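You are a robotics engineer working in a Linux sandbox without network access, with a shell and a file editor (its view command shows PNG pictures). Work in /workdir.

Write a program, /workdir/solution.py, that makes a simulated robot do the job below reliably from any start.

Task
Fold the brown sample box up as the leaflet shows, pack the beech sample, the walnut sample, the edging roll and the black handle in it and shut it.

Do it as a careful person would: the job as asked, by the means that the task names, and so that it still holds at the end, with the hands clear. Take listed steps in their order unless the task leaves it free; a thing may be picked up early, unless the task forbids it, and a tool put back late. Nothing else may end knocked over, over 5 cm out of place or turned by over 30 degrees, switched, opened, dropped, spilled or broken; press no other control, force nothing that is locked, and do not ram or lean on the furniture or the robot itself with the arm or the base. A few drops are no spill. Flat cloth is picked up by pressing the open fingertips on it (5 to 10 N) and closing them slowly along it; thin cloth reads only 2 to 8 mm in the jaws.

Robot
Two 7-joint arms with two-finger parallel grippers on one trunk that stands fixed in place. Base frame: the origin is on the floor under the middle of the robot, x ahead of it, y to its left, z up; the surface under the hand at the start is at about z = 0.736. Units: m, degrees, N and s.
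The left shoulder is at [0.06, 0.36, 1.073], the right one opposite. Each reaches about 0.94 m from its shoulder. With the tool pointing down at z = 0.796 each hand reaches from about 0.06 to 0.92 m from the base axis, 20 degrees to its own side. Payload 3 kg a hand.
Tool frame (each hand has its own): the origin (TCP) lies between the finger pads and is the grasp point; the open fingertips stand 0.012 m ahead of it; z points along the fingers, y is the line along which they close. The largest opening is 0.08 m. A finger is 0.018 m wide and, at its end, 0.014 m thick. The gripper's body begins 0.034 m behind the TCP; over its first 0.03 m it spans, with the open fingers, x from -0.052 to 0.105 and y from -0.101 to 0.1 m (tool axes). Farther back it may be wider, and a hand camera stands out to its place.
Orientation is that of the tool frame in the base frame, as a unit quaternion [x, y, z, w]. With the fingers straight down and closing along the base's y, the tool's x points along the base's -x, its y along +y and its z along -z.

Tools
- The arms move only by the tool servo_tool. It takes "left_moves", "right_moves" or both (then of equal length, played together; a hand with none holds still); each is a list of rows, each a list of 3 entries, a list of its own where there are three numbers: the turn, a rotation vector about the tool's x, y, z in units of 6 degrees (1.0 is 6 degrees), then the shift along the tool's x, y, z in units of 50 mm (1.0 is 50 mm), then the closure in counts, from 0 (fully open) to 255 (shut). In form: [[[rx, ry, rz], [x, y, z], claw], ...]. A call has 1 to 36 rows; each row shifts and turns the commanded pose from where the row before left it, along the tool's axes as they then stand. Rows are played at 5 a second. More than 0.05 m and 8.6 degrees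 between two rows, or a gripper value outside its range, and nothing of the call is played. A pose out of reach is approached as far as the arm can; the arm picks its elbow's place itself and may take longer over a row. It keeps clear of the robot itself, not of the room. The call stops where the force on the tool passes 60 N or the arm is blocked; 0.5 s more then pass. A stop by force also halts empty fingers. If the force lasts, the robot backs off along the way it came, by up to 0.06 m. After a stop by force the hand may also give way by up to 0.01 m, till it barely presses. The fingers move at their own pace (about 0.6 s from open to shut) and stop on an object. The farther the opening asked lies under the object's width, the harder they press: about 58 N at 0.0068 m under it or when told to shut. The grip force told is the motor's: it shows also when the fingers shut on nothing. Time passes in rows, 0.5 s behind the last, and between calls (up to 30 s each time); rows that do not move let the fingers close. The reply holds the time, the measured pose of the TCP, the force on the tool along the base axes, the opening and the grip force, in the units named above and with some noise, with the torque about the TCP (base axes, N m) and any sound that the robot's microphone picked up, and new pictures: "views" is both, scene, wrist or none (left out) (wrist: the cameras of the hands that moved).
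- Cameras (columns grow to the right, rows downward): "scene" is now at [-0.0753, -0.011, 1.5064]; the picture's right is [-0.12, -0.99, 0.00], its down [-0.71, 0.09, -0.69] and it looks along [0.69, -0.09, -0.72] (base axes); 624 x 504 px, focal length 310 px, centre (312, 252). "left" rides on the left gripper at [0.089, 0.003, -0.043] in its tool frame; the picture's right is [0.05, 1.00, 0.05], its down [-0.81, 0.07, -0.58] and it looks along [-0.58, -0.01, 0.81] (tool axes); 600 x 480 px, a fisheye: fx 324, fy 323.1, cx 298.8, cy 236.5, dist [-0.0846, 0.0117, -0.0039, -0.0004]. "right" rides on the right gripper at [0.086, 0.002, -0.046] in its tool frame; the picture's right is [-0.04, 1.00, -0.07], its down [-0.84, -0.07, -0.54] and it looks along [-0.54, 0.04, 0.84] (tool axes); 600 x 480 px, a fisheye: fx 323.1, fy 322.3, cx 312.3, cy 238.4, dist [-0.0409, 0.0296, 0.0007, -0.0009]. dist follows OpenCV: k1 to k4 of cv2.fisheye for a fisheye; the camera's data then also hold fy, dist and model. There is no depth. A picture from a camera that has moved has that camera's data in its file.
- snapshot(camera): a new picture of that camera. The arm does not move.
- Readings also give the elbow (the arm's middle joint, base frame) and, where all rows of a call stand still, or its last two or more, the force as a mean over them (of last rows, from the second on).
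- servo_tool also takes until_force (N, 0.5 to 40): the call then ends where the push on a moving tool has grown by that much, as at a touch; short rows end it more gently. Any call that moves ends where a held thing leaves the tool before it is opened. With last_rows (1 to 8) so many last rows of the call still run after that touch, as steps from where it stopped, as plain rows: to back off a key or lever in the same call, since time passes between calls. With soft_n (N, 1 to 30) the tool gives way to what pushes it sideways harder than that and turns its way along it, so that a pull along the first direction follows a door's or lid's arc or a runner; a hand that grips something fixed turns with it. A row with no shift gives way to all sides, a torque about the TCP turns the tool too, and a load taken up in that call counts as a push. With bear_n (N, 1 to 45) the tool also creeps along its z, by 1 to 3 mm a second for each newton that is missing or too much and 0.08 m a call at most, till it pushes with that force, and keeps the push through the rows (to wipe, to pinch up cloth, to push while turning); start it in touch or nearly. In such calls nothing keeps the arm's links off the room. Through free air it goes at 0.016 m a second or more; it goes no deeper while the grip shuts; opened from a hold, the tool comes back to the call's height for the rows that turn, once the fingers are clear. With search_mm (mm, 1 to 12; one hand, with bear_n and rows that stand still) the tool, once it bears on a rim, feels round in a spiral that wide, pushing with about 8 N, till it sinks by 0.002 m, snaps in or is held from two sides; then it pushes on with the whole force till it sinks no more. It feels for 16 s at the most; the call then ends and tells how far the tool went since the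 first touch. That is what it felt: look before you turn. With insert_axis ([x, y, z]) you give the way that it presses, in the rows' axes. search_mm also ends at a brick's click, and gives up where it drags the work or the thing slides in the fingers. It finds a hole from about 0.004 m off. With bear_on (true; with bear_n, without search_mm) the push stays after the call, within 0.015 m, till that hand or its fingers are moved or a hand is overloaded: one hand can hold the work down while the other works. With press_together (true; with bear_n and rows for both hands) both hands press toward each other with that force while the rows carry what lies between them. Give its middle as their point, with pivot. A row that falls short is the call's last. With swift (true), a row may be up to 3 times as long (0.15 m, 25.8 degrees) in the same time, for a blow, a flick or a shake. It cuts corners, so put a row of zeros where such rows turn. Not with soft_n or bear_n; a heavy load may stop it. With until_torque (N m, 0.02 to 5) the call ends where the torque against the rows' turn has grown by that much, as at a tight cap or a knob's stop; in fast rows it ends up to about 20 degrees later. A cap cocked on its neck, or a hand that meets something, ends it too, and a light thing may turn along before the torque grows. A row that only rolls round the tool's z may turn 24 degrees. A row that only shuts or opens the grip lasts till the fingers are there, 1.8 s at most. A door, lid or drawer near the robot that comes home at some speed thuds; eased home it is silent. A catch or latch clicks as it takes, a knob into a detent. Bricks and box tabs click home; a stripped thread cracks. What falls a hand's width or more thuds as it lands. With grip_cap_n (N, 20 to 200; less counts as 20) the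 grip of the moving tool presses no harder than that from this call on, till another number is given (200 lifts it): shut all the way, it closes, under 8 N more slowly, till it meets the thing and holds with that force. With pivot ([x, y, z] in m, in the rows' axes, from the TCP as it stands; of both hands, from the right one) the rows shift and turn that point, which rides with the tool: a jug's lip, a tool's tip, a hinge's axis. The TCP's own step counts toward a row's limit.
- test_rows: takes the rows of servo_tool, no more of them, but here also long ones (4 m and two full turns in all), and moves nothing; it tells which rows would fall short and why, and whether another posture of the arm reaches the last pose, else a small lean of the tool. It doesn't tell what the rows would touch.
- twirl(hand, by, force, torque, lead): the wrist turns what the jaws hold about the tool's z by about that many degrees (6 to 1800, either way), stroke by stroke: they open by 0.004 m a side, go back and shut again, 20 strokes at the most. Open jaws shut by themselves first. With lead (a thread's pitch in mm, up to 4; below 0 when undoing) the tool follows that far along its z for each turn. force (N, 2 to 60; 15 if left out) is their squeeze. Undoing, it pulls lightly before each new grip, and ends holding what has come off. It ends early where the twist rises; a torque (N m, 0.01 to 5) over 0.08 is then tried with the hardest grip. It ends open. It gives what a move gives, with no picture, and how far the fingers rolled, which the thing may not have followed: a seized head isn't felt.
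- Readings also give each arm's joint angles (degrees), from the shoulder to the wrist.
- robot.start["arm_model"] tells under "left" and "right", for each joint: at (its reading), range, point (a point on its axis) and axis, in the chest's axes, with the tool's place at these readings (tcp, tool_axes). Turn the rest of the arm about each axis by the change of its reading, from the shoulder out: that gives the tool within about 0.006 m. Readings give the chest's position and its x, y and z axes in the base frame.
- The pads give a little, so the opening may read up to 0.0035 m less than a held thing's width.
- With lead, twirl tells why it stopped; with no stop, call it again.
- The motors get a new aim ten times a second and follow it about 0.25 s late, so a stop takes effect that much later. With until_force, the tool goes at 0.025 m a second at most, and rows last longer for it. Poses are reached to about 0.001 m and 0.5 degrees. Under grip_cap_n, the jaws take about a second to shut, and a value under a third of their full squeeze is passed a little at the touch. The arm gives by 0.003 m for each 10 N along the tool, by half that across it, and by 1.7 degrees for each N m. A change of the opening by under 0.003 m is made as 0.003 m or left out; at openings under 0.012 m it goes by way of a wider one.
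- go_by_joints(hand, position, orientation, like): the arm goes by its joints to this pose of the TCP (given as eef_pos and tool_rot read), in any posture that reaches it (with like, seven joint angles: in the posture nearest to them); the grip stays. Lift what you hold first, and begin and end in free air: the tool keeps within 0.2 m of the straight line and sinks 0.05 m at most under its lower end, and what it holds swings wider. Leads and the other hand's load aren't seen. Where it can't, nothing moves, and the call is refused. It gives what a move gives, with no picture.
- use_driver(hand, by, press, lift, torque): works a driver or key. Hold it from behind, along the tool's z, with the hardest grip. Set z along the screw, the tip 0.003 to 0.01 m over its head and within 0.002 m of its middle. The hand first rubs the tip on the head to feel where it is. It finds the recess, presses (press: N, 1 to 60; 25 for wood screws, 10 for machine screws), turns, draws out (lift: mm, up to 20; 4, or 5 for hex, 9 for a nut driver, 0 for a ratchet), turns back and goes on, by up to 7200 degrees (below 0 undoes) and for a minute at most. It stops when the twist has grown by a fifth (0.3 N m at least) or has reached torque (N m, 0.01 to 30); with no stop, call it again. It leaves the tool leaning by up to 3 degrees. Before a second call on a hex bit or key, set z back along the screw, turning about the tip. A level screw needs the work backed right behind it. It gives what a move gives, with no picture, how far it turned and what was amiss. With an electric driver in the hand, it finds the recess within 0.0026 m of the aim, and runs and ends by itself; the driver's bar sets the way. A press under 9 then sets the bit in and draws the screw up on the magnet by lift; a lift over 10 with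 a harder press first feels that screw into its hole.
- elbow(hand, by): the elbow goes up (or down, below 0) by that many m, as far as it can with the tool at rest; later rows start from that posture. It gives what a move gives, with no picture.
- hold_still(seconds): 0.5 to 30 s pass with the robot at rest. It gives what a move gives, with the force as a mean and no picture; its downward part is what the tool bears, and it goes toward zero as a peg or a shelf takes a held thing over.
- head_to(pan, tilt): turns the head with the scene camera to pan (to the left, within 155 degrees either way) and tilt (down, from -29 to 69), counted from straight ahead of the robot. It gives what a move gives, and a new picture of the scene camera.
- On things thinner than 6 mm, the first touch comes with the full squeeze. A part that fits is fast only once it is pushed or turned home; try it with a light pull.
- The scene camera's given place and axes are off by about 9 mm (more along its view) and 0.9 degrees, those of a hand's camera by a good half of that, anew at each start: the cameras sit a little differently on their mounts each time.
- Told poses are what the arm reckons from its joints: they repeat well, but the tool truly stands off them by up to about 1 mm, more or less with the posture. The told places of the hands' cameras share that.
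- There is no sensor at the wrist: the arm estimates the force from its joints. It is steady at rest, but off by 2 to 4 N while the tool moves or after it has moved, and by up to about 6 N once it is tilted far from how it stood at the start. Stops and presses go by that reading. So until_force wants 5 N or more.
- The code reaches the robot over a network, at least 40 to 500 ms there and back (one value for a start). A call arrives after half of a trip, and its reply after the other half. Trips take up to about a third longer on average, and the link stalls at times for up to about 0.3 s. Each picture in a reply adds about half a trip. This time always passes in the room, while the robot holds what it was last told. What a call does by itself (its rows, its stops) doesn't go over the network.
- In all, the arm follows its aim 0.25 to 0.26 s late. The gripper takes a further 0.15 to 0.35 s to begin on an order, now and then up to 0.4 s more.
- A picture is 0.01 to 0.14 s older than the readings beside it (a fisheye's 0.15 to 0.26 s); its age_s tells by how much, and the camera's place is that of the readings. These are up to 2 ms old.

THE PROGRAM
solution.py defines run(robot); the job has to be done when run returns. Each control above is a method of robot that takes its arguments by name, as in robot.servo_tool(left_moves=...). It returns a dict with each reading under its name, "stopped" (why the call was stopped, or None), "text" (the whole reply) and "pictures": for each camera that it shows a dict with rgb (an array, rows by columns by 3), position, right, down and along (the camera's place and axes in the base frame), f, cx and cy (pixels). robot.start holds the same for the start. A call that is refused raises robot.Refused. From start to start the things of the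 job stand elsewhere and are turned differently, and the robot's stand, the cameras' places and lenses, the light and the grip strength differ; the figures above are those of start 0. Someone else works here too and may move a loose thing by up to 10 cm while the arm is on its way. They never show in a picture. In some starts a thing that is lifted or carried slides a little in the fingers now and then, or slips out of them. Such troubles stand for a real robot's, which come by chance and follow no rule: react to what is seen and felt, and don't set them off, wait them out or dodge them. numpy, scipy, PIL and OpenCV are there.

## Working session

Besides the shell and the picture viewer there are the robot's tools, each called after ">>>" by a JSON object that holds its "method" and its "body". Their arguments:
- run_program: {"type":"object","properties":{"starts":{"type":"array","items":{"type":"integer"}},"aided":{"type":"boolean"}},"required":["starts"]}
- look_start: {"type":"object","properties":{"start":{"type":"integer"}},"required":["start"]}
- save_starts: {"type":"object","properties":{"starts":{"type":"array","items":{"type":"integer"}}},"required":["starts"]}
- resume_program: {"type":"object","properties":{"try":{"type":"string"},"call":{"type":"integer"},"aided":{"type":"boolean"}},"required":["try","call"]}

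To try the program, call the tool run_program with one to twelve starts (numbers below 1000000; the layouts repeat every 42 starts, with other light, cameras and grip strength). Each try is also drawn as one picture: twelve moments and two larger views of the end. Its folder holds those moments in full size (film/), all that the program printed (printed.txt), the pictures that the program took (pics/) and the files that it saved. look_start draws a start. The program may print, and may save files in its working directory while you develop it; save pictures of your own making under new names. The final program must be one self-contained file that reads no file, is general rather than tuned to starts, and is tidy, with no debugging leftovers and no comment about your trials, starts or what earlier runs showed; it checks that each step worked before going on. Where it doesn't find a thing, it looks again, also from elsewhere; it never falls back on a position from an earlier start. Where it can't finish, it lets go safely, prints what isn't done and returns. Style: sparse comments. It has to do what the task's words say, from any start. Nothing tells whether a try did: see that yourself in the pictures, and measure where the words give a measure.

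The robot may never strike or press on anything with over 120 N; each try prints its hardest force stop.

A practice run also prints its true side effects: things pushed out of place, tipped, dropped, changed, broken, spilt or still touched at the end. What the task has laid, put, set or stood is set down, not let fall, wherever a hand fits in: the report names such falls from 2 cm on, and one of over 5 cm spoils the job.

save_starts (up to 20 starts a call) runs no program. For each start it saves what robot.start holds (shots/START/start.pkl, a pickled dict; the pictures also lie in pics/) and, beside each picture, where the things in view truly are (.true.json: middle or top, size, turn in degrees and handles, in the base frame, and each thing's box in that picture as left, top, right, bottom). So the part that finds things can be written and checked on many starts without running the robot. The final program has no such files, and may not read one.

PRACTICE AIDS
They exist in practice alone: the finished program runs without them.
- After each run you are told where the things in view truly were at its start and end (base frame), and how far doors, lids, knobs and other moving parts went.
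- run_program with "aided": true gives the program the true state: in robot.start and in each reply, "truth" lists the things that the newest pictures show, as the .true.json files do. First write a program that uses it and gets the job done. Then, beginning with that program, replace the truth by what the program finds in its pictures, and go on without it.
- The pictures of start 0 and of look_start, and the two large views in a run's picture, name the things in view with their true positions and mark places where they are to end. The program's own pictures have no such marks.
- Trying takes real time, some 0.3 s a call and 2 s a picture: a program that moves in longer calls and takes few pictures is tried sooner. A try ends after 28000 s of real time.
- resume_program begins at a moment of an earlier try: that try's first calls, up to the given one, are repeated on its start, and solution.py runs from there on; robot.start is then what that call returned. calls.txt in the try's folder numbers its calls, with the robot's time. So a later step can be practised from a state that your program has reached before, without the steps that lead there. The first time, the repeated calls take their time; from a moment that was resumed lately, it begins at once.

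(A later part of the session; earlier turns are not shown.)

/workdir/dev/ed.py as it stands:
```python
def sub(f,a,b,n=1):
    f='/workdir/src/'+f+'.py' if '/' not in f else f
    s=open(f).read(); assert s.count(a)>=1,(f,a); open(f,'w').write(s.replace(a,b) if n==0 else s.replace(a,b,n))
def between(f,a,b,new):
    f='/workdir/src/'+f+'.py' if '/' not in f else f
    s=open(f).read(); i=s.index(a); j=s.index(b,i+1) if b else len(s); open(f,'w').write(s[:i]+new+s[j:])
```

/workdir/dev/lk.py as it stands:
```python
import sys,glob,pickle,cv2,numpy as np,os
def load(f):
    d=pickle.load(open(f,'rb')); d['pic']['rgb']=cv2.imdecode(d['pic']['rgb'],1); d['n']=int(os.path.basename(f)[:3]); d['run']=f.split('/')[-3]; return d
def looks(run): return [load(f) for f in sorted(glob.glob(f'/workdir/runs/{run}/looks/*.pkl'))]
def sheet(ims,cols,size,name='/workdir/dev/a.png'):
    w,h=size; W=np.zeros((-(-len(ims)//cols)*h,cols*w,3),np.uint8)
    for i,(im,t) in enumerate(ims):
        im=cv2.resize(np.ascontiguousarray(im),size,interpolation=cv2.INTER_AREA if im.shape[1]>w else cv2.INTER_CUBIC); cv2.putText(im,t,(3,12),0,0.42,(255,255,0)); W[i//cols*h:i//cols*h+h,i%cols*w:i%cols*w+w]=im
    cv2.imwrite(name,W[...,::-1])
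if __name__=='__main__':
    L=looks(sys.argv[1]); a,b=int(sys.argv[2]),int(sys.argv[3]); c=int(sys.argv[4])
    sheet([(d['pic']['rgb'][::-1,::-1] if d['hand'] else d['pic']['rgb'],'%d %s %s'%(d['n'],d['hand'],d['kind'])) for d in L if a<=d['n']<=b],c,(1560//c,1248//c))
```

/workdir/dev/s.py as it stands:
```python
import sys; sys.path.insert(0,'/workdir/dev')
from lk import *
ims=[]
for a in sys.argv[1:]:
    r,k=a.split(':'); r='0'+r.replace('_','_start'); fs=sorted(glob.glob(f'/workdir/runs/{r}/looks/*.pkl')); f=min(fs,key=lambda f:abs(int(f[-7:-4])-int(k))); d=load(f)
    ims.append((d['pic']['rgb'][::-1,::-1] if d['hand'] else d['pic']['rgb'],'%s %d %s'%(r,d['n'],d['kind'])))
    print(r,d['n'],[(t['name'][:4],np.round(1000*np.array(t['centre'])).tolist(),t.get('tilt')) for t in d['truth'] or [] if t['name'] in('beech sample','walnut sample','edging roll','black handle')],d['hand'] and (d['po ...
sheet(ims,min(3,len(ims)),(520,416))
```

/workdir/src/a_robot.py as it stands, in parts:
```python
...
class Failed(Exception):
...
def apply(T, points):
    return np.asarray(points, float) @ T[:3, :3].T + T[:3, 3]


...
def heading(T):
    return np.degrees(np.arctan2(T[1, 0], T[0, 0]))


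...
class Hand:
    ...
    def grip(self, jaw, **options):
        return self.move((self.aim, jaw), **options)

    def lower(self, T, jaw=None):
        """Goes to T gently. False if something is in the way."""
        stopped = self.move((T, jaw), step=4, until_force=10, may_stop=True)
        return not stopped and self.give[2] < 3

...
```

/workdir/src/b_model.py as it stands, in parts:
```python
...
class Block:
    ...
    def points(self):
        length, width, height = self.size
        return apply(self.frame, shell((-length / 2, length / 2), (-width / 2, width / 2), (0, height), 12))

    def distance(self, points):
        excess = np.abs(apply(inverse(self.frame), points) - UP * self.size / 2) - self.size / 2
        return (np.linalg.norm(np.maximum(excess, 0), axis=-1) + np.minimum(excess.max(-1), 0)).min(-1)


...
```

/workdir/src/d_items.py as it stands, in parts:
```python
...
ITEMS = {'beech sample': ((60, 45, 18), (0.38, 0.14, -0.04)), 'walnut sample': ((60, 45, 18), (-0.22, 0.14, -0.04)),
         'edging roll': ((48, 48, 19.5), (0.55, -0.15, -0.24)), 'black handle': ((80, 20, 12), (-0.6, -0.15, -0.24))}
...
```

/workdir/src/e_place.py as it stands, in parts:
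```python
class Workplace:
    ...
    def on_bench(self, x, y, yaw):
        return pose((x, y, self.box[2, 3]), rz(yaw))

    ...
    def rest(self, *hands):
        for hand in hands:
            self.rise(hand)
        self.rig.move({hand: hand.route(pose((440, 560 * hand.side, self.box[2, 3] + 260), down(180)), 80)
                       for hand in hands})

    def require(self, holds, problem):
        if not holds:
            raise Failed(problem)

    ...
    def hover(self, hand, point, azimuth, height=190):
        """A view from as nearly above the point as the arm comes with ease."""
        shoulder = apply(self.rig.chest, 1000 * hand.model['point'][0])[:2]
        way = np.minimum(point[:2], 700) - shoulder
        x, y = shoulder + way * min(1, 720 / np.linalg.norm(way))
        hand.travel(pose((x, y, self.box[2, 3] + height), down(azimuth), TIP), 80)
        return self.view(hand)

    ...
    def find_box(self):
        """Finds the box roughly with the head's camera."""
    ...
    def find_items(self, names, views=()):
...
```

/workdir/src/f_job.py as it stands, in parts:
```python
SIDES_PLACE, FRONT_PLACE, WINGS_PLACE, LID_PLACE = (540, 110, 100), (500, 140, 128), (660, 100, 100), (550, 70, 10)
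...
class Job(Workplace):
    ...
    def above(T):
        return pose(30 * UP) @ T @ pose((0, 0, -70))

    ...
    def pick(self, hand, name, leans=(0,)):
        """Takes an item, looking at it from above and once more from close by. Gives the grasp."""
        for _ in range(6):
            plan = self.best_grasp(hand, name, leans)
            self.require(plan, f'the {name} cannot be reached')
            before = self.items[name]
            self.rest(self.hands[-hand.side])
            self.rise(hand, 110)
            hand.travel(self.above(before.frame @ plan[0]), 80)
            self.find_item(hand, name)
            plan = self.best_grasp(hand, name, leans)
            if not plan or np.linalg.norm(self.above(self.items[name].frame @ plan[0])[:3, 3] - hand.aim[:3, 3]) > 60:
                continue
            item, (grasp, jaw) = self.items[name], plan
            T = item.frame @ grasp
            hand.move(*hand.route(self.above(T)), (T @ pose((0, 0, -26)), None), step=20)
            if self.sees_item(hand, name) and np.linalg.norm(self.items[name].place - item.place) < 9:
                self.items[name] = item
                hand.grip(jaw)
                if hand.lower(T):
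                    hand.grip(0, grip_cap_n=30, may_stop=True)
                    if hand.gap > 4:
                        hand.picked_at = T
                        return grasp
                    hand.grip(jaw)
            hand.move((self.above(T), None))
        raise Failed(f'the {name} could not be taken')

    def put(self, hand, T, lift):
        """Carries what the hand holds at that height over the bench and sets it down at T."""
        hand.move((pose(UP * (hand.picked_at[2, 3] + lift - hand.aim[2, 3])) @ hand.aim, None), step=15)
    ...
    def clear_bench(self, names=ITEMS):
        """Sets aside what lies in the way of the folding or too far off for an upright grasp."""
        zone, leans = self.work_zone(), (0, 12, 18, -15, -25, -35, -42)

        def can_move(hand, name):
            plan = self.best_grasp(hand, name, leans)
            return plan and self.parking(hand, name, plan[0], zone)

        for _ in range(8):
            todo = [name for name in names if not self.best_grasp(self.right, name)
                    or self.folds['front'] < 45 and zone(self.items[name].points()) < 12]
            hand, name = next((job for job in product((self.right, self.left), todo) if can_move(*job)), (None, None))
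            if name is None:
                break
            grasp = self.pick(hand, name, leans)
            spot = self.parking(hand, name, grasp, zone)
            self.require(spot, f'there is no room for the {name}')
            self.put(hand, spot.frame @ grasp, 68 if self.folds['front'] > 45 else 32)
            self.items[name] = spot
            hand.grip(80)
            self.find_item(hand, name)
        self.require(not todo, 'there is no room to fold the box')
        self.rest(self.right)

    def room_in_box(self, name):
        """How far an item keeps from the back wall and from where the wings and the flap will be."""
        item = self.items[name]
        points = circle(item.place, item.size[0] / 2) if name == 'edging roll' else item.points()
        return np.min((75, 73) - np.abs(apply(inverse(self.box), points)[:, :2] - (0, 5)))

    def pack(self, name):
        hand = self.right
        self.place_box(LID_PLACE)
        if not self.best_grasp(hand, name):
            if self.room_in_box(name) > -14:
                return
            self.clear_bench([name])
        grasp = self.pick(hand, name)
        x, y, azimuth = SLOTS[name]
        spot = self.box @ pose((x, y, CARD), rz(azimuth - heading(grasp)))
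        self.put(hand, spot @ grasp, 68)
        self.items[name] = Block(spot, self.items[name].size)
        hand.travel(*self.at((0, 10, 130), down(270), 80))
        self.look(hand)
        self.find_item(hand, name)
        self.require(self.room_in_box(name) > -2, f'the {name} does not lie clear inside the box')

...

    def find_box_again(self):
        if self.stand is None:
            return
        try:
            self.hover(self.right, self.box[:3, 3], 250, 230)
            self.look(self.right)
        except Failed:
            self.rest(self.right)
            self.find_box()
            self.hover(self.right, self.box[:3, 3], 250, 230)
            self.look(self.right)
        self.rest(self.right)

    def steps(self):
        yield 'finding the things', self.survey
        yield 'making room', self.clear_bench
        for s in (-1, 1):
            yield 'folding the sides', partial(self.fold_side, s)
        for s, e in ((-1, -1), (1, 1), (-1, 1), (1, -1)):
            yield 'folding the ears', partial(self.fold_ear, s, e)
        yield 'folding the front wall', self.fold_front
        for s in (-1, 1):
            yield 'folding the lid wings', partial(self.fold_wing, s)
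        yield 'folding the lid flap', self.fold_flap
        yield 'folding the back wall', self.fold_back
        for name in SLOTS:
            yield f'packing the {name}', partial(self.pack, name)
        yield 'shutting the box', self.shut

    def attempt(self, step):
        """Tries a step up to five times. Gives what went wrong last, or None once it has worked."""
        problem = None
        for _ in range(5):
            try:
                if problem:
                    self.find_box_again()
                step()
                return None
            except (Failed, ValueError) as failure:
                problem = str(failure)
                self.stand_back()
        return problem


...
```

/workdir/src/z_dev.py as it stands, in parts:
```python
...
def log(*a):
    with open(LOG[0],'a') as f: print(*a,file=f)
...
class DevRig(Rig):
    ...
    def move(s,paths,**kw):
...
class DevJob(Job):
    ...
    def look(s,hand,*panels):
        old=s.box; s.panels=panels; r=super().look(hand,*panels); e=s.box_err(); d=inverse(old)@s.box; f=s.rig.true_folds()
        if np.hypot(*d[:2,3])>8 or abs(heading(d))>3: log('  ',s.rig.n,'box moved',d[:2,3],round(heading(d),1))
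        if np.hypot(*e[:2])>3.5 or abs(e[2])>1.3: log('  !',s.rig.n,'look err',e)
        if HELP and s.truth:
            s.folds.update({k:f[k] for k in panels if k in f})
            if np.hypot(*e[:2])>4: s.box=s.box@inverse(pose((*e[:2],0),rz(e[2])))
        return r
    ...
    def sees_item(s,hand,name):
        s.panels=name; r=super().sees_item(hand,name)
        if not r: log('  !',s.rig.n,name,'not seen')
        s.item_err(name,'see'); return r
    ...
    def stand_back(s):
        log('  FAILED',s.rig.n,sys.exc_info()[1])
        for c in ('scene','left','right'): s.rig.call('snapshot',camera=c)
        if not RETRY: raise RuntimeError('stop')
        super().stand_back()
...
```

```bash
cd /workdir && dev/t 80_153 421 455; dev/t 80_153 735 765;  ls runs/080_start153/looks | sed -n 40,50p | tr '\n' ' '; sed -n 431,432p runs/080_start153/calls.txt | cut -c1-400; python3 dev/s.py 80_153:426 80_153:429; dev/t 80_157 555 568; dev/t 80_188 79 92
```

```text
422 run hold_ t785 box -0 -0 3 y0 t0
423 rest l:e 0.1 0.6 0.8
424 travel
427 pick
430 pick
431 lower r:e 1.6 -1.3 10.7
432 pick r:e -1.2 0.7 -0.8
433 rest
434 travel
437 pick
440 pick
441 lower r:e -0.6 0.3 10.9
442 pick r:e -0.6 0.2 -1.2
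443 rest
444 rise
445 travel
448 pick
451 pick
452 lower r:e 0.4 0.3 10.7
453 pick r:e -1.1 -0.9 -0.4
454 rest
455 travel
737 pick
738 lower r:e -0.3 -0.9 10.9
739 pick r:e 0.1 0.2 -0.6
740 rest
741 rise
742 travel
745 pick
748 pick
749 lower r:e 0.2 0.4 10.8
750 pick r:e -0.0 -0.8 -0.6
751 rest
752 travel
755 pick r:e -0.6 0.4 -0.5
758 pick
759 lower
760 pick r:g45.9
761 put
762 put r:e -0.7 -0.6 1.3
763 put
764 lower r:e -2.0 0.3 2.2 r:F 0 0 3
765 release r:e -2.0 0.2 0.3
365.pkl 375.pkl 378.pkl 398.pkl 404.pkl 421.pkl 426.pkl 429.pkl 436.pkl 439.pkl 447.pkl 431 795.8 s servo_tool
432 796.9 s servo_tool
080_start153 426 [('beec', [608.0, -248.0, 742.0], 0), ('waln', [683.0, -266.0, 742.0], 0), ('edgi', [782.0, -172.0, 742.0], 0), ('blac', [781.0, -301.0, 739.0], 90)] (array([ 607., -248.,  852.]), 80)
080_start153 429 [('beec', [608.0, -248.0, 742.0], 0), ('waln', [683.0, -266.0, 742.0], 0), ('edgi', [782.0, -172.0, 742.0], 0), ('blac', [781.0, -301.0, 739.0], 90)] (array([ 607., -247.,  777.]), 80)
555 put
556 put
557 lower r:e 0.2 1.3 1.5
558 release box -2 -0 1 y0 t0 r:e 0.0 0.0 0.0
559 release
560 release
561 rise
562 travel r:e -0.0 -1.2 -0.3
565 view hold_ t953 box 0 0 1 y0 t0
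567 run hold_ t954
568 travel
79 put
80 put
81 lower
82 release
83 release
84 release
85 rise
86 clear_bench
89 rise
90 rest
91 run hold_ t190
92 travel l:e 0.7 0.2 -0.2
```

View /workdir/dev/a.png

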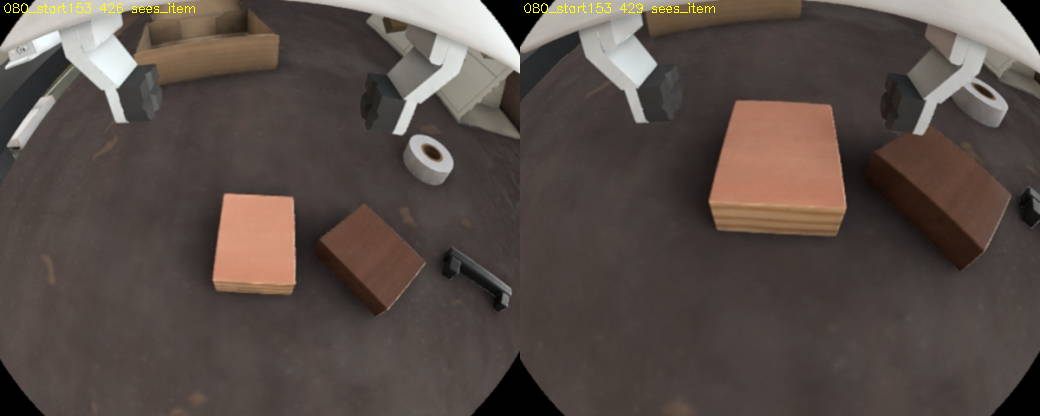

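```bash
cd /workdir && python3 - <<'E'
import sys; sys.path.insert(0,'dev')
from ed import *
f='f_job'
between(f,"""            if self.sees_item(hand, name) and np.linalg.norm(self.items[name].place - item.place) < 9:""","""        raise Failed(f'the {name} could not be taken')""","""            if self.sees_item(hand, name) and np.linalg.norm(self.items[name].place - item.place) < 9:
                self.items[name] = item
                hand.grip(jaw)
                if not hand.lower(T):
                    hand.move((self.above(T), None))
                    self.find_items(self.loose_items())
                    continue
                hand.grip(0, grip_cap_n=30, may_stop=True)
                if hand.gap > 4:
                    hand.picked_at = T
                    return grasp
                hand.grip(jaw)
            hand.move((self.above(T), None))
""")
sub(f,"""            hand, name = next((job for job in product((self.right, self.left), todo) if can_move(*job)), (None, None))
""","""            beside = [other for other in self.loose_items()
                      if any(self.items[name].distance(self.items[other].points()) < 30 for name in todo)]
            jobs = (job for group in (todo, beside) for job in product((self.right, self.left), group))
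            hand, name = next((job for job in jobs if can_move(*job)), (None, None))
""")
sub(f,"""    def pack(self, name):""","""    def loose_items(self):
        return [name for name in self.items if self.room_in_box(name) < -14]

    def pack(self, name):""")
sub(f,"if self.room_in_box(name) > -14:","if name not in self.loose_items():")
sub(f,'''"""Sets aside what lies in the way of the folding or too far off for an upright grasp."""''','''"""Sets aside what lies in the way of the folding, or too far off or hemmed in for an upright grasp."""''')
sub(f,"self.require(not todo, 'there is no room to fold the box')","""self.require(not todo, f'the {" and the ".join(todo)} could not be set aside')""")
E
grep "back wall" runs/080_start153/log.txt; python3 - <<'E'
import pickle,glob
o=None
for f in sorted(glob.glob('/workdir/runs/080_start153/looks/*.pkl')):
    d=pickle.load(open(f,'rb')); c=d['T']['walnut sample']['centre']
    if c!=o: print(f[-7:],d['stage'],c); o=c
E
dev/build "RETRY=True"
```

```text
12  the back wall c422 t783
004.pkl finding the things [0.695, -0.217, 0.742]
096.pkl folding the sides [0.683, -0.266, 0.742]
436.pkl packing the beech sample [0.684, -0.266, 0.742]
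513.pkl packing the beech sample [0.685, -0.266, 0.742]
535.pkl packing the beech sample [0.686, -0.266, 0.742]
545.pkl packing the beech sample [0.687, -0.265, 0.742]
573.pkl packing the beech sample [0.688, -0.265, 0.742]
590.pkl packing the beech sample [0.689, -0.265, 0.742]
600.pkl packing the beech sample [0.69, -0.264, 0.742]
610.pkl packing the beech sample [0.691, -0.264, 0.742]
621.pkl packing the beech sample [0.692, -0.264, 0.742]
668.pkl packing the beech sample [0.693, -0.264, 0.742]
678.pkl packing the beech sample [0.694, -0.263, 0.742]
688.pkl packing the beech sample [0.695, -0.263, 0.742]
699.pkl packing the beech sample [0.694, -0.263, 0.742]
709.pkl packing the beech sample [0.695, -0.263, 0.742]
726.pkl packing the beech sample [0.697, -0.263, 0.742]
744.pkl packing the beech sample [0.698, -0.262, 0.742]
754.pkl packing the beech sample [0.699, -0.262, 0.742]
814.pkl packing the walnut sample [0.551, 0.037, 0.745]
863.pkl packing the black handle [0.552, 0.037, 0.745]
896.pkl shutting the box [0.552, 0.035, 0.745]
```

```bash
cd /workdir && python3 - <<'E'
import sys; sys.path.insert(0,'dev')
from ed import *
f='f_job'
sub(f,"or self.folds['front'] < 45 and zone(","or self.folds['back'] < 20 and zone(")
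sub(f,"68 if self.folds['front'] > 45 else 32","68 if self.folds['side', -1] > 20 else 32")
between(f,"    def find_box_again(self):","    def steps(self):","""    def take_stock(self):
        \"\"\"After a failure: finds the box again, and clears away any item that has come into its way.\"\"\"
        try:
            self.hover(self.right, self.box[:3, 3], 250, 230)
            self.look(self.right)
        except Failed:
            self.rest(self.right)
            self.find_box()
            self.hover(self.right, self.box[:3, 3], 250, 230)
            self.look(self.right)
        if self.folds['back'] < 20:
            try:
                self.find_items(ITEMS)
                self.clear_bench()
            except Failed:
                self.stand_back()
        self.rest(self.right)

""")
sub(f,"""                if problem:
                    self.find_box_again()""","""                if problem and step != self.survey:
                    self.take_stock()""")
E
cat > dev/x_block.py <<'E'
class J(DevJob):
    done=False
    def clear_bench(s,names=ITEMS):
        super().clear_bench(names)
        if s.done: return
        s.done=True; name='walnut sample'; old=s.items[name]; k=int(round(s.yaw))
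        if k<0: p=apply(s.box,(-172,-10,0)); az=s.yaw+90+180
        elif k<20: p=apply(s.on_bench(*WINGS_PLACE),(-160,205,0)); az=190
        elif k<60: p=np.array([640,-90]); az=200
        else: p=np.array([560,-110]); az=230
        g=s.pick(s.right,name); s.put(s.right,s.on_bench(p[0],p[1],az-heading(g))@g,40); s.right.grip(80); s.rest(s.right); s.items[name]=old; log('  planted',p)
DEVJOB=J; UNTIL=14
E
dev/build "RETRY=True"
```

```text
(no output)
```

>>> {"method": "resume_program", "body": {"try": "080_start153", "call": 422, "aided": true}}

```text
start 153: the program ran to its end; ended at 1090 s after 189 calls; force stops 0; side effects: none; picture: runs/081_start153/film.png
truly, at the start (base frame, m): brown sample box middle [0.626, -0.001, 0.734], turned 108.0 degrees; beech sample middle [0.608, -0.248, 0.742], turned -6.0 degrees; brown sample box inside top [0.625, -0.001, 0.736], turned 108.0 degrees; walnut sample middle [0.695, -0.217, 0.742], turned -144.0 degrees; edging roll middle [0.931, -0.292, 0.742], turned -111.0 degrees; black handle middle [0.781, -0.301, 0.739], turned 50.0 degrees; brown sample box right side middle [0.592, 0.105, 0.734], turned to 0.0 degrees (shut 90.0, open 0.0); brown sample box right back ear middle [0.491, 0.073, 0.734], turned to 0.0 degrees (shut 90.0, open 0.0); brown sample box left lid wing middle [0.457, -0.161, 0.734], turned to 0.0 degrees (shut 90.0, open 0.0); brown sample box left back ear middle [0.56, -0.139, 0.734], turned to 0.0 degrees (shut 90.0, open 0.0); brown sample box right front ear middle [0.694, 0.138, 0.734], turned to -0.0 degrees (shut 90.0, open 0.0); brown sample box back wall middle [0.525, -0.033, 0.734], turned to -0.0 degrees (shut 90.0, open 0.0); aerial coupler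 middle [0.574, -0.62, 0.751], turned -92.0 degrees; brown sample box right lid wing middle [0.395, 0.031, 0.734], turned to 0.0 degrees (shut 90.0, open 0.0); brown sample box left side middle [0.66, -0.106, 0.734], turned to 0.0 degrees (shut 90.0, open 0.0); large grommet cover middle [0.643, -0.635, 0.75], turned -92.0 degrees
truly, at the end (base frame, m): brown sample box middle [0.545, 0.066, 0.734], turned 10.0 degrees; beech sample middle [0.527, 0.1, 0.745], turned 13.0 degrees; walnut sample middle [0.549, 0.033, 0.745], turned -168.0 degrees; edging roll middle [0.588, 0.097, 0.745], turned 140.0 degrees; black handle middle [0.49, 0.035, 0.742], turned 92.0 degrees; aerial coupler middle [0.574, -0.62, 0.751], turned -92.0 degrees; large grommet cover middle [0.643, -0.635, 0.75], turned -92.0 degrees; large grommet middle [0.728, -0.638, 0.747], turned -92.0 degrees
truly, parts that move: brown sample box right side turns from 90 (shut) to 0 (open) degrees: 0 at the start, 0 to 154.1 on the way, 90.5 at the end; brown sample box right back ear turns from 90 (shut) to 0 (open) degrees: 0 at the start, -56.8 to 157 on the way, 89.5 at the end; brown sample box left lid wing turns from 90 (shut) to 0 (open) degrees: 0 at the start, 0 to 154.1 on the way, 91 at the end; brown sample box left back ear turns from 90 (shut) to 0 (open) degrees: 0 at the start, -52.9 to 156.3 on the way, 89.4 at the end; brown sample box right front ear turns from 90 (shut) to 0 (open) degrees: -0 at the start, -56.8 to 151.9 on the way, 89.6 at the end; brown sample box back wall turns from 90 (shut) to 0 (open) degrees: -0 at the start, -1.9 to 90.6 on the way, 87.6 at the end; brown sample box right lid wing turns from 90 (shut) to 0 (open) degrees: 0 at the start, 0 to 157.9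 on the way, 93.4 at the end; brown sample box left side turns from 90 (shut) to 0 (open) degrees: 0 at the start, 0 to 153 on the way, 89.6 at the end
```

```bash
cd /workdir && cat runs/081*/log.txt; dev/build "$(cat dev/x_block.py)"
```

```text
resumed /workdir/runs/080_start153/ck_12.pkl
  ! 431 STOP row 7 (right hand): touch
  FAILED 447 the beech sample cannot be reached
13 e beech sample c507 t922
  ! 521 STOP row 6 (right hand): touch
14  walnut sample c531 t955
15 he edging roll c555 t988
16 e black handle c579 t1023
17 utting the box c611 t1088 shut True 182
real 253
```

>>> {"method": "run_program", "body": {"starts": [191,190,188,187], "aided": true}}

```text
start 191: the program ran to its end; ended at 1084 s after 624 calls; force stops 2, the hardest at 60 N; side effects: none; picture: runs/082_start191/film.png
truly, at the start (base frame, m): brown sample box middle [0.71, 0.0, 0.74], turned -14.0 degrees; beech sample middle [0.53, -0.37, 0.748], turned 174.0 degrees; brown sample box inside top [0.711, 0.001, 0.742], turned -14.0 degrees; walnut sample middle [0.707, -0.428, 0.748], turned 120.0 degrees; edging roll middle [0.775, -0.347, 0.749], turned 97.0 degrees; black handle middle [0.628, -0.273, 0.744], turned 62.0 degrees; brown sample box inner wall middle [0.67, -0.157, 0.74], turned to 0.0 degrees (shut 90.0, open 0.0); brown sample box left side middle [0.603, 0.028, 0.74], turned to 0.0 degrees (shut 90.0, open 0.0); aerial coupler middle [0.572, -0.65, 0.757], turned -92.0 degrees; brown sample box left front ear middle [0.576, -0.077, 0.74], turned to -0.0 degrees (shut 90.0, open 0.0); brown sample box wall top middle [0.677, -0.13, 0.74], turned to -0.0 degrees (shut 90.0, open 0.0); brown sample box left back ear middle [0.629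, 0.13, 0.74], turned to 0.0 degrees (shut 90.0, open 0.0); large grommet cover middle [0.641, -0.665, 0.756], turned -92.0 degrees; brown sample box front wall middle [0.684, -0.103, 0.74], turned to -0.0 degrees (shut 90.0, open 0.0); large grommet middle [0.726, -0.668, 0.753], turned -92.0 degrees; brown sample box left lid wing middle [0.665, 0.229, 0.74], turned to 0.0 degrees (shut 90.0, open 0.0)
truly, at the end (base frame, m): brown sample box middle [0.549, 0.072, 0.74], turned 10.0 degrees; beech sample middle [0.532, 0.109, 0.751], turned -168.0 degrees; brown sample box inside top [0.549, 0.074, 0.742], turned 10.0 degrees; walnut sample middle [0.553, 0.041, 0.751], turned -168.0 degrees; edging roll middle [0.775, -0.347, 0.749], turned 97.0 degrees; black handle middle [0.628, -0.273, 0.744], turned 62.0 degrees; brown sample box wall top middle [0.562, -0.006, 0.789], turned to 90.3 degrees (shut 90.0, open 0.0); brown sample box inner wall middle [0.561, -0.002, 0.765], turned to 88.9 degrees (shut 90.0, open 0.0); brown sample box left side middle [0.464, 0.057, 0.765], turned to 90.5 degrees (shut 90.0, open 0.0); brown sample box right side middle [0.634, 0.086, 0.765], turned to 90.0 degrees (shut 90.0, open 0.0); brown sample box left back ear middle [0.478, 0.139, 0.764], turned to 90.3 degrees (shut 90.0, open 0.0); brown sample box right back ear middle [0.594, 0.159, 0.765], turned to 90.5 degrees (shut 90.0, open 0.0); brown sample box front wall middle [0.563, -0.009, 0.765], turned to 89.4 degrees (shut 90.0, open 0.0); brown sample box back wall middle [0.532, 0.17, 0.757], turned to 42.0 degrees (shut 90.0, open 0.0); brown sample box lid middle [0.52, 0.244, 0.824], turned to 0.2 degrees (shut 90.0, open 0.0); brown sample box left lid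 wing middle [0.441, 0.22, 0.841], turned to 91.8 degrees (shut 90.0, open 0.0)
truly, parts that move: brown sample box inner wall turns from 90 (shut) to 0 (open) degrees: 0 at the start, 0 to 109.8 on the way, 88.9 at the end; brown sample box left side turns from 90 (shut) to 0 (open) degrees: 0 at the start, 0 to 155.1 on the way, 90.5 at the end; brown sample box left front ear turns from 90 (shut) to 0 (open) degrees: -0 at the start, -60.1 to 147.5 on the way, 89.6 at the end; brown sample box wall top turns from 90 (shut) to 0 (open) degrees: -0 at the start, -0 to 97.5 on the way, 90.3 at the end; brown sample box left back ear turns from 90 (shut) to 0 (open) degrees: 0 at the start, -60.1 to 153.5 on the way, 90.3 at the end; brown sample box front wall turns from 90 (shut) to 0 (open) degrees: -0 at the start, -0 to 90.8 on the way, 89.4 at the end; brown sample box left lid wing turns from 90 (shut) to 0 (open) degrees: 0 at the start, 0 to 155.4 on the way, 91.8 at the end; brown sample box back wall turns from 90 (shut) to 0 (open) degrees: -0 at the start, -1.9 to 90.3 on the way, 42 at the end

start 190: the program ran to its end; ended at 999 s after 562 calls; force stops 0; side effects: none; picture: runs/082_start190/film.png
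truly, at the start (base frame, m): brown sample box middle [0.682, 0.057, 0.75], turned 9.0 degrees; beech sample middle [0.715, -0.166, 0.758], turned -117.0 degrees; brown sample box inside top [0.682, 0.059, 0.752], turned 9.0 degrees; walnut sample middle [0.63, -0.243, 0.758], turned -172.0 degrees; edging roll middle [0.784, -0.365, 0.758], turned 155.0 degrees; black handle middle [0.822, -0.254, 0.755], turned 66.0 degrees; brown sample box left side middle [0.572, 0.039, 0.75], turned to 0.0 degrees (shut 90.0, open 0.0); brown sample box left back ear middle [0.556, 0.144, 0.75], turned to 0.0 degrees (shut 90.0, open 0.0); brown sample box left front ear middle [0.589, -0.067, 0.75], turned to -0.0 degrees (shut 90.0, open 0.0); brown sample box left lid wing middle [0.549, 0.249, 0.75], turned to 0.0 degrees (shut 90.0, open 0.0); aerial coupler middle [0.516, -0.613, 0.767], turned -92.0 degrees; brown sample box back wall middle [0.665, 0.162, 0.75], turned to -0.0 degrees (shut 90.0, open 0.0); brown sample box inner wall middle [0.707, -0.103, 0.75], turned to 0.0 degrees (shut 90.0, open 0.0); brown sample box wall top middle [0.703, -0.075, 0.75], turned to -0.0 degrees (shut 90.0, open 0.0); brown sample box front wall middle [0.699, -0.048, 0.75], turned to -0.0 degrees (shut 90.0, open 0.0); large grommet cover middle [0.586, -0.627, 0.766], turned -92.0 degrees
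truly, at the end (base frame, m): brown sample box middle [0.551, 0.072, 0.75], turned 10.0 degrees; beech sample middle [0.534, 0.108, 0.761], turned 13.0 degrees; brown sample box inside top [0.551, 0.074, 0.752], turned 10.0 degrees; walnut sample middle [0.555, 0.041, 0.761], turned -168.0 degrees; edging roll middle [0.784, -0.365, 0.758], turned 155.0 degrees; black handle middle [0.822, -0.254, 0.755], turned 66.0 degrees; brown sample box wall top middle [0.565, -0.005, 0.799], turned to 90.1 degrees (shut 90.0, open 0.0); brown sample box inner wall middle [0.565, -0.001, 0.775], turned to 89.0 degrees (shut 90.0, open 0.0); brown sample box left side middle [0.466, 0.057, 0.775], turned to 90.0 degrees (shut 90.0, open 0.0); brown sample box right side middle [0.636, 0.087, 0.775], turned to 90.2 degrees (shut 90.0, open 0.0); brown sample box left back ear middle [0.48, 0.138, 0.775], turned to 90.8 degrees (shut 90.0, open 0.0); brown sample box right back ear middle [0.596, 0.159, 0.775], turned to 90.9 degrees (shut 90.0, open 0.0); brown sample box front wall middle [0.566, -0.008, 0.775], turned to 89.4 degrees (shut 90.0, open 0.0); brown sample box back wall middle [0.534, 0.171, 0.767], turned to 41.4 degrees (shut 90.0, open 0.0); brown sample box lid middle [0.52, 0.245, 0.833], turned to 0.1 degrees (shut 90.0, open 0.0); brown sample box left lid wing middle [0.442, 0.221, 0.85], turned to 92.2 degrees (shut 90.0, open 0.0)
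truly, parts that move: brown sample box left side turns from 90 (shut) to 0 (open) degrees: 0 at the start, 0 to 151.1 on the way, 90 at the end; brown sample box left back ear turns from 90 (shut) to 0 (open) degrees: 0 at the start, -45.9 to 154.7 on the way, 90.8 at the end; brown sample box left front ear turns from 90 (shut) to 0 (open) degrees: -0 at the start, -45.9 to 147.6 on the way, 89.6 at the end; brown sample box left lid wing turns from 90 (shut) to 0 (open) degrees: 0 at the start, 0 to 155.8 on the way, 92.2 at the end; brown sample box back wall turns from 90 (shut) to 0 (open) degrees: -0 at the start, -1.9 to 90.5 on the way, 41.4 at the end; brown sample box inner wall turns from 90 (shut) to 0 (open) degrees: 0 at the start, 0 to 109.5 on the way, 89 at the end; brown sample box wall top turns from 90 (shut) to 0 (open) degrees: -0 at the start, -0 to 97.5 on the way, 90.1 at the end; brown sample box front wall turns from 90 (shut) to 0 (open) degrees: -0 at the start, -0 to 90.9 on the way, 89.4 at the end

start 188: the program ran to its end; ended at 1224 s after 610 calls; force stops 0; side effects: none; picture: runs/082_start188/film.png
truly, at the start (base frame, m): brown sample box middle [0.655, 0.138, 0.745], turned 34.0 degrees; beech sample middle [0.715, -0.136, 0.753], turned -19.0 degrees; brown sample box inside top [0.654, 0.14, 0.746], turned 34.0 degrees; walnut sample middle [0.609, -0.125, 0.753], turned -4.0 degrees; edging roll middle [0.875, -0.163, 0.753], turned -17.0 degrees; black handle middle [0.505, -0.01, 0.75], turned 9.0 degrees; brown sample box right lid wing middle [0.622, 0.369, 0.745], turned to 0.0 degrees (shut 90.0, open 0.0); brown sample box right back ear middle [0.688, 0.288, 0.745], turned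 to 0.0 degrees (shut 90.0, open 0.0); brown sample box back wall middle [0.596, 0.227, 0.745], turned to -0.0 degrees (shut 90.0, open 0.0); brown sample box lid middle [0.539, 0.31, 0.745], turned to 0.0 degrees (shut 90.0, open 0.0); brown sample box right side middle [0.747, 0.2, 0.745], turned to 0.0 degrees (shut 90.0, open 0.0); brown sample box lid flap middle [0.486, 0.391, 0.745], turned to 0.0 degrees (shut 90.0, open 0.0); brown sample box left lid wing middle [0.454, 0.257, 0.745], turned to 0.0 degrees (shut 90.0, open 0.0); brown sample box left back ear middle [0.504, 0.164, 0.745], turned to 0.0 degrees (shut 90.0, open 0.0); brown sample box left side middle [0.562, 0.076, 0.745], turned to 0.0 degrees (shut 90.0, open 0.0); brown sample box right front ear middle [0.807, 0.111, 0.745], turned to -0.0 degrees (shut 90.0, open 0.0)
truly, at the end (base frame, m): brown sample box middle [0.549, 0.072, 0.745], turned 10.0 degrees; beech sample middle [0.534, 0.109, 0.756], turned 13.0 degrees; brown sample box inside top [0.549, 0.073, 0.746], turned 10.0 degrees; walnut sample middle [0.552, 0.041, 0.756], turned 12.0 degrees; edging roll middle [0.78, -0.185, 0.753], turned -55.0 degrees; black handle middle [0.499, -0.132, 0.75], turned -45.0 degrees; brown sample box wall top middle [0.563, -0.005, 0.794], turned to 90.3 degrees (shut 90.0, open 0.0); brown sample box inner wall middle [0.562, -0.002, 0.77], turned to 88.9 degrees (shut 90.0, open 0.0); brown sample box left side middle [0.464, 0.056, 0.77], turned to 90.1 degrees (shut 90.0, open 0.0); brown sample box right side middle [0.634, 0.087, 0.77], turned to 90.4 degrees (shut 90.0, open 0.0); brown sample box left back ear middle [0.477, 0.138, 0.769], turned to 90.0 degrees (shut 90.0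, open 0.0); brown sample box front wall middle [0.563, -0.009, 0.77], turned to 89.4 degrees (shut 90.0, open 0.0); brown sample box right back ear middle [0.593, 0.159, 0.769], turned to 91.3 degrees (shut 90.0, open 0.0); brown sample box back wall middle [0.531, 0.17, 0.761], turned to 41.7 degrees (shut 90.0, open 0.0); brown sample box lid middle [0.518, 0.244, 0.829], turned to 0.1 degrees (shut 90.0, open 0.0); brown sample box left lid wing middle [0.44, 0.22, 0.845], turned to 92.7 degrees (shut 90.0, open 0.0)
truly, parts that move: brown sample box right lid wing turns from 90 (shut) to 0 (open) degrees: 0 at the start, 0 to 155.8 on the way, 92.4 at the end; brown sample box right back ear turns from 90 (shut) to 0 (open) degrees: 0 at the start, -56.1 to 156.2 on the way, 91.3 at the end; brown sample box back wall turns from 90 (shut) to 0 (open) degrees: -0 at the start, -1.9 to 90.5 on the way, 41.7 at the end; brown sample box lid turns from 90 (shut) to 0 (open) degrees: 0 at the start, -0.8 to 13.1 on the way, 0.1 at the end; brown sample box right side turns from 90 (shut) to 0 (open) degrees: 0 at the start, 0 to 153.9 on the way, 90.4 at the end; brown sample box lid flap turns from 90 (shut) to 0 (open) degrees: 0 at the start, 0 to 103.7 on the way, 60.2 at the end; brown sample box left lid wing turns from 90 (shut) to 0 (open) degrees: 0 at the start, 0 to 156.6 on the way, 92.7 at the end; brown sample box left back ear turns from 90 (shut) to 0 (open) degrees: 0 at the start, -59.4 to 152.8 on the way, 90 at the end

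start 187: the program ran to its end; ended at 1048 s after 578 calls; force stops 0; side effects: none; picture: runs/082_start187/film.png
truly, at the start (base frame, m): brown sample box middle [0.599, 0.091, 0.749], turned 109.0 degrees; beech sample middle [0.752, -0.269, 0.757], turned 11.0 degrees; brown sample box inside top [0.597, 0.091, 0.75], turned 109.0 degrees; walnut sample middle [0.795, -0.032, 0.757], turned 20.0 degrees; edging roll middle [0.572, -0.17, 0.756], turned -101.0 degrees; black handle middle [0.736, -0.164, 0.753], turned 45.0 degrees; brown sample box right back ear middle [0.463, 0.163, 0.749], turned to 0.0 degrees (shut 90.0, open 0.0); brown sample box left back ear middle [0.534, -0.048, 0.749], turned to 0.0 degrees (shut 90.0, open 0.0); brown sample box left lid wing middle [0.431, -0.072, 0.749], turned to 0.0 degrees (shut 90.0, open 0.0); brown sample box right side middle [0.563, 0.197, 0.749], turned to 0.0 degrees (shut 90.0, open 0.0); brown sample box back wall middle [0.498, 0.057, 0.749], turned to -0.0 degrees (shut 90.0, open 0.0); aerial coupler middle [0.546, -0.524, 0.766], turned -93.0 degrees; brown sample box right lid wing middle [0.367, 0.12, 0.749], turned to 0.0 degrees (shut 90.0, open 0.0); brown sample box lid middle [0.402, 0.025, 0.749], turned to 0.0 degrees (shut 90.0, open 0.0); brown sample box left side middle [0.634, -0.014, 0.749], turned to 0.0 degrees (shut 90.0, open 0.0); brown sample box right front ear middle [0.665, 0.231, 0.749], turned to -0.0 degrees (shut 90.0, open 0.0)
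truly, at the end (base frame, m): brown sample box middle [0.551, 0.074, 0.749], turned 10.0 degrees; beech sample middle [0.533, 0.109, 0.76], turned 14.0 degrees; brown sample box inside top [0.55, 0.075, 0.75], turned 10.0 degrees; walnut sample middle [0.555, 0.043, 0.76], turned 13.0 degrees; edging roll middle [0.572, -0.17, 0.756], turned -101.0 degrees; black handle middle [0.736, -0.164, 0.753], turned 45.0 degrees; brown sample box wall top middle [0.565, -0.004, 0.798], turned to 90.1 degrees (shut 90.0, open 0.0); brown sample box inner wall middle [0.564, 0.0, 0.774], turned to 89.1 degrees (shut 90.0, open 0.0); brown sample box left side middle [0.466, 0.058, 0.774], turned to 89.7 degrees (shut 90.0, open 0.0); brown sample box right side middle [0.636, 0.089, 0.774], turned to 90.0 degrees (shut 90.0, open 0.0); brown sample box left back ear middle [0.478, 0.14, 0.773], turned to 90.1 degrees (shut 90.0, open 0.0); brown sample box right back ear middle [0.595, 0.161, 0.773], turned to 91.2 degrees (shut 90.0, open 0.0); brown sample box front wall middle [0.566, -0.007, 0.774], turned to 89.4 degrees (shut 90.0, open 0.0); brown sample box back wall middle [0.532, 0.172, 0.765], turned to 41.6 degrees (shut 90.0, open 0.0); brown sample box left front ear middle [0.509, -0.014, 0.774], turned to 89.6 degrees (shut 90.0, open 0.0); brown sample box lid middle [0.519, 0.246, 0.832], turned to 0.1 degrees (shut 90.0, open 0.0)
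truly, parts that move: brown sample box right back ear turns from 90 (shut) to 0 (open) degrees: 0 at the start, -46.3 to 154.8 on the way, 91.2 at the end; brown sample box left back ear turns from 90 (shut) to 0 (open) degrees: 0 at the start, -60.4 to 155.2 on the way, 90.1 at the end; brown sample box left lid wing turns from 90 (shut) to 0 (open) degrees: 0 at the start, 0 to 154.3 on the way, 91.3 at the end; brown sample box right side turns from 90 (shut) to 0 (open) degrees: 0 at the start, 0 to 151.2 on the way, 90 at the end; brown sample box back wall turns from 90 (shut) to 0 (open) degrees: -0 at the start, -2 to 90.5 on the way, 41.6 at the end; brown sample box right lid wing turns from 90 (shut) to 0 (open) degrees: 0 at the start, 0 to 155.4 on the way, 92.1 at the end; brown sample box lid turns from 90 (shut) to 0 (open) degrees: 0 at the start, -0.8 to 13.2 on the way, 0.1 at the end; brown sample box left side turns from 90 (shut) to 0 (open) degrees: 0 at the start, 0 to 155.2 on the way, 89.7 at the end
```

```bash
cd /workdir && dev/q 4
```

```text
== 082_start187: 
  ! 81 STOP row 3 (right hand): touch 
  planted [ 560 -110] [8 c314 lock 24 top=90.1 ff33.7 grips(6, 289)] 
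  ! 476 walnut sample not seen 
  ! 476 see walnut sample err [ 172.5 -136.9] -88 
  FAILED 490 the walnut sample cannot be reached 
  ! 514 STOP row 5 (right hand): the held thing left the tool; the comma 
  FAILED 514 row 5 (right hand): the held thing left the tool
== 082_start188: 
  ! 97 walnut sample not seen 
  ! 97 see walnut sample err [ 43.6 -46.5] -2 
  ! 103 walnut sample not seen 
  ! 103 see walnut sample err [ 43.6 -46.5] -2 
  planted [640 -90] 
  ! 329 STOP row 10 (right hand): the held thing left the tool; the comm 
  FAILED 329 row 10 (right hand): the held thing left the tool
  ! 599 STOP row 6 (right hand): touch 
== 082_start190: 
  ! 58 STOP row 6 (right hand): touch 
  ! 79 STOP row 8 (right hand): the held thing left the tool; the comma 
  FAILED 79 row 8 (right hand): the held thing left the tool
  ! 483 STOP row 6 (right hand): touch 
  ! 506 STOP row 4 (right hand): the held thing left the tool; the comma 
  FAILED 506 row 4 (right hand): the held thing left the tool
  ! 524 walnut sample not seen 
  ! 524 see walnut sample err [23.  14.3] -7 
== 082_start191: 
  ! 52 walnut sample not seen 
  ! 52 see walnut sample err [-82.8 -26.7] 2 
  ! 58 walnut sample not seen 
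  ! 58 see walnut sample err [-82.8 -26.7] 2 
  planted [541.   31.9 738.5] 
   111 box moved [-39.9  23. ] 0.8 
  ! 121 STOP row 5 (right hand): the force on the tool passed its limit 
  FAILED 121 row 5 (right hand): the force on the tool passed its limit at 60 N (the readings are from after the stop)
  ! 126 right hand  row 1 (row 1: the arm would meet the other arm; short by 0.006 m and 0.0 degrees) [2 c205 items(-3, 158)] [8 c399 lock 24 top=90.3 ff26.3 grips(7, 374)] 
  ! 454 STOP row 4 (left hand): the force on the tool passed its limit a 
  FAILED 454 row 4 (left hand): the force on the tool passed its limit at 60 N (the readings are from after the stop)
```

```bash
cd /workdir && dev/t 82_191 444 462; dev/t 82_191 118 130; grep -c . runs/082_start191/log.txt; grep -A3 "FAILED 454" runs/082_start191/log.txt
```

```text
446 touch box 2 -1 1 y0 t0
447 touch r:e 0.3 -0.8 3.2 r:F -2 -0 5
448 hold ear-+=92 l:e 0.5 0.2 -0.4 r:e 0.4 -1.0 13.6 r:F -4 7 29
449 hold side-=92 r:e 0.6 -3.2 15.1 r:F -4 3 30
450 travel
451 lever
452 lever l:e 0.3 -0.3 2.1 l:F 0 -1 6
453 lever l:e -0.5 -0.6 0.5 l:F -0 -1 0
454 lever l:e 3.0 -0.6 0.5 r:F -3 -0 3
455 stand_back snaps t788 l:e 0.0 0.0 0.0
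456 stand_back snaps t788 ear-+=90
457 stand_back snaps t788
458 stand_back
459 rise
460 rest r:e 1.7 -5.4 16.8
461 settle go_by t796 r:e -0.2 0.1 0.0
462 stand_back
118 hold l:e 1.1 0.1 13.3 l:F -10 2 24
119 hold l:e 4.9 -0.3 16.3 l:F 1 -2 25
120 travel r:e 0.8 -0.3 -1.3
121 lever l:F 1 2 -0 r:e 2.0 -0.5 10.3
122 stand_back snaps t202 r:e 0.0 0.0 0.0
123 stand_back snaps t202
124 stand_back snaps t202
125 stand_back r:e -2.0 0.4 -0.2
126 rise r:e -1.6 -0.1 -37.7
127 stand_back r:e -0.1 0.9 -0.1
128 rise
129 rest l:e 1.5 -3.3 15.4
130 settle go_by t213 l:e 0.3 0.3 0.6
27
  FAILED 454 a move was stopped: stopped in row 4 (left hand): the force on the tool passed its limit at 60 N (the readings are from after the stop); the commanded pose is now the measured one
10  the lid wings c513 t901
11 g the lid flap c555 t973
12  the back wall c576 t1018
```

```bash
cd /workdir && cat dev/x_head.py; ls -d runs/07[3-7]*; for r in runs/07[3-7]*; do echo == $r; head -c 900 $r/printed.txt; done; grep -l "passed its limit" runs/0[5-8]*/log.txt | while read f; do echo $f $(grep "FAILED.*passed its limit" $f | sed -E 's/.*FAILED ([0-9]+).*(row [0-9]+ \([a-z]+).*limit at ([0-9]+) N.*/\1 \2 \3/'); done
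```

```text
class X:
    def __init__(s,robot,name):
        s.job=Job(robot); s.rig=s.job.rig; s.h=s.job.right; s.name=name; s.h.jaw=0 if s.h.gap<50 else s.h.gap; s.T0=s.h.pose; s.p0=None
    def show(s,tag):
        r=s.rig.call('snapshot',camera='right'); t=[t for t in r['truth'] if t['name']==s.name]
        p=apply(inverse(s.T0),1000*np.array(t[0]['centre'])) if t else None
        print('%-12s t%.0f'%(tag,s.rig.reply['time_s']),'item',p is not None and p.round(),t and (t[0]['yaw'],t[0]['tilt']),'tcp',(inverse(s.T0)@s.h.pose)[:3,3].round(1),'gap %.1f'%s.h.gap,'F',s.h.force.round(1))
runs/073_start123
runs/074_start121
runs/075_start121
runs/076_start121
runs/077_start121
== runs/073_start123
== runs/074_start121
time_s: 678.8
left_eef_pos: [0.392, 0.201, 0.7537]
left_tool_rot: [-0.088, 0.996, 0.001, 0.001]
left_force: [-0.3, 1.8, 2.1]
left_wrist_torque: [-0.4, -0.05, 0.12]
left_finger_gap: 0.0
left_finger_force: 0.0
left_joint angles: [14.3, 20.6, 4.2, 156.7, -30.5, 3.2, 58.8]
left_elbow: [0.241, 0.3081, 1.3401]
right_eef_pos: [0.5036, 0.0344, 0.7579]
right_tool_rot: [0.762, -0.635, -0.095, -0.083]
right_force: [-2.8, -4.0, 29.4]
right_wrist_torque: [-0.13, -0.11, -0.13]
right_finger_gap: 0.0594
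right_finger_force: 2.1
right_joint angles: [13.3, 41.3, 24.7, 119.9, -9.7, 15.9, -59.5]
right_elbow: [0.3101, -0.2648, 1.261]
left joints allow a turn about the tool's z of: [300.0, -130.0]
chest position: [-0.0006, -0.0003, 1.0729]
chest axes: [[1.0, 0.0, 0.0006], [0.0, 1.0, 0.0001], [-0.0006, -0.0001, 1.0]]
head pan, tilt: [3.0, 47.9]
0 None [1.446e+02 2.451e+02 1.000e-01] [ 1. -0.  1.] [2.2 0.4 3.4] == runs/075_start121
[[-164.0, 164.0], [-99.0, 99.0], [-164.0, 164.0], [6.0, 174.0], [-164.0, 164.0], [-33.0, 179.0], [-209.0, 119.0]]
0 stopped in row 4 (left hand): the force on the tool passed its limit at 60 N (the readings [140.5 244.7   0.3] [0. 0. 0.] [0.9 0.5 0.1] [ 14.2  20.7   4.9 156.2 -30.    3.7  58.9] [-1.  2.  3.]
1 None [144.  244.9   0.1] [-1.  -0.1  1. ] [-1.1 -0.1  3. ] [ 14.   20.6   4.5 156.6 -30.3   3.1  58.6] [-0.  2.  3.]
2 stopped in row 3 (left hand): the force on the tool passed its limit at 60 N (the readings [137.9 245.2   0.1] [0. 0. 0.] [1.7 0.2 0.8] [ 14.5  20.8   4.9 156.2 -29.9   3.6  59. ] [ 1.  1. -0.]
3 None [145.3 245.1   0.2] [0.3 0.1 1.1] [-1.5  2.3  3.8] [ 13.8  20.5   4.5 156.8 -30.2   3.1  58.3] [ 0.  0. -1.]
4 None [136.9 245.3   0.1] [0.9 0.3 1. ] [3.  1.5 5.5] [ 14.6  20.8   5.1 156.  -29.6   3.7  58.9] [ 0.  1. -1.]
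5 None [145.4 245.    0.1] [0.4 0.  1. ] [-1.1== runs/076_start121
245 5 -0.9 ..X......... [ 20.8  20.    1.4 158.2 -12.2   1.7  44.2]
245 5 4 ............ [ 20.6  19.1   1.7 158.6 -11.5   2.3  43.5]
245 15 -0.9 ......X...X. [ 14.5  20.4   4.  157.2 -28.3   2.7  56.4]
245 28 -0.9 ....X.X.X... [ -0.2  22.1  14.1 154.3 -51.6   6.6  74.1]
225 15 -0.9 ......X...X. [ 11.5  21.4   5.9 154.5 -26.4   4.6  53.2]
205 15 -0.9 ............ [  9.4  22.5   7.1 151.8 -24.3   6.3  50. ]
== runs/077_start121
245 3 -0.9 0 X.......X...........X.X. [-0.1  0.5] 143.6 142.8 143.3 139.3
245 1 -0.9 0 ........X.........X..... [-0.1  0.2] 141.6 140.9
245 3 0 0 ........................ [0.  0.8]
245 3 0.5 0 ........................ [0.6 1. ]
245 3 -2 0 X...X.X.....X.X.X...X... [-0.1  0.2] 140.2 141.9 140.4 139.9 140.5 144.6 142.8
245 3 -0.9 25 ..X.X.X...X.X.X...X.X... [0.  0.9] 167.1 166.5 165.1 168.8 165.3 165.0 164.4 169.3
205 3 -0.9 0 ........................ [0.2 0.6]
runs/056_start18/log.txt 494 row 3 (right 61
runs/057_start50/log.txt 380 row 4 (left 60
runs/059_start112/log.txt 353 row 4 (left 60
runs/066_start120/log.txt 359 row 4 (left 60
runs/066_start91/log.txt 312 row 2 (left 60 341 row 4 (left 60
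runs/066_start95/log.txt 360 row 4 (left 60
runs/067_start121/log.txt 336 row 4 (left 60 365 row 3 (left 60
runs/067_start125/log.txt 373 row 5 (left 64
runs/067_start144/log.txt 382 row 3 (left 60
runs/072_start123/log.txt 407 row 2 (left 60
runs/078_start136/log.txt 350 row 1 (left 60
runs/078_start138/log.txt 367 row 3 (left 60
runs/079_start155/log.txt 368 row 9 (left 60
runs/082_start191/log.txt 121 row 5 (right 60 454 row 4 (left 60
```

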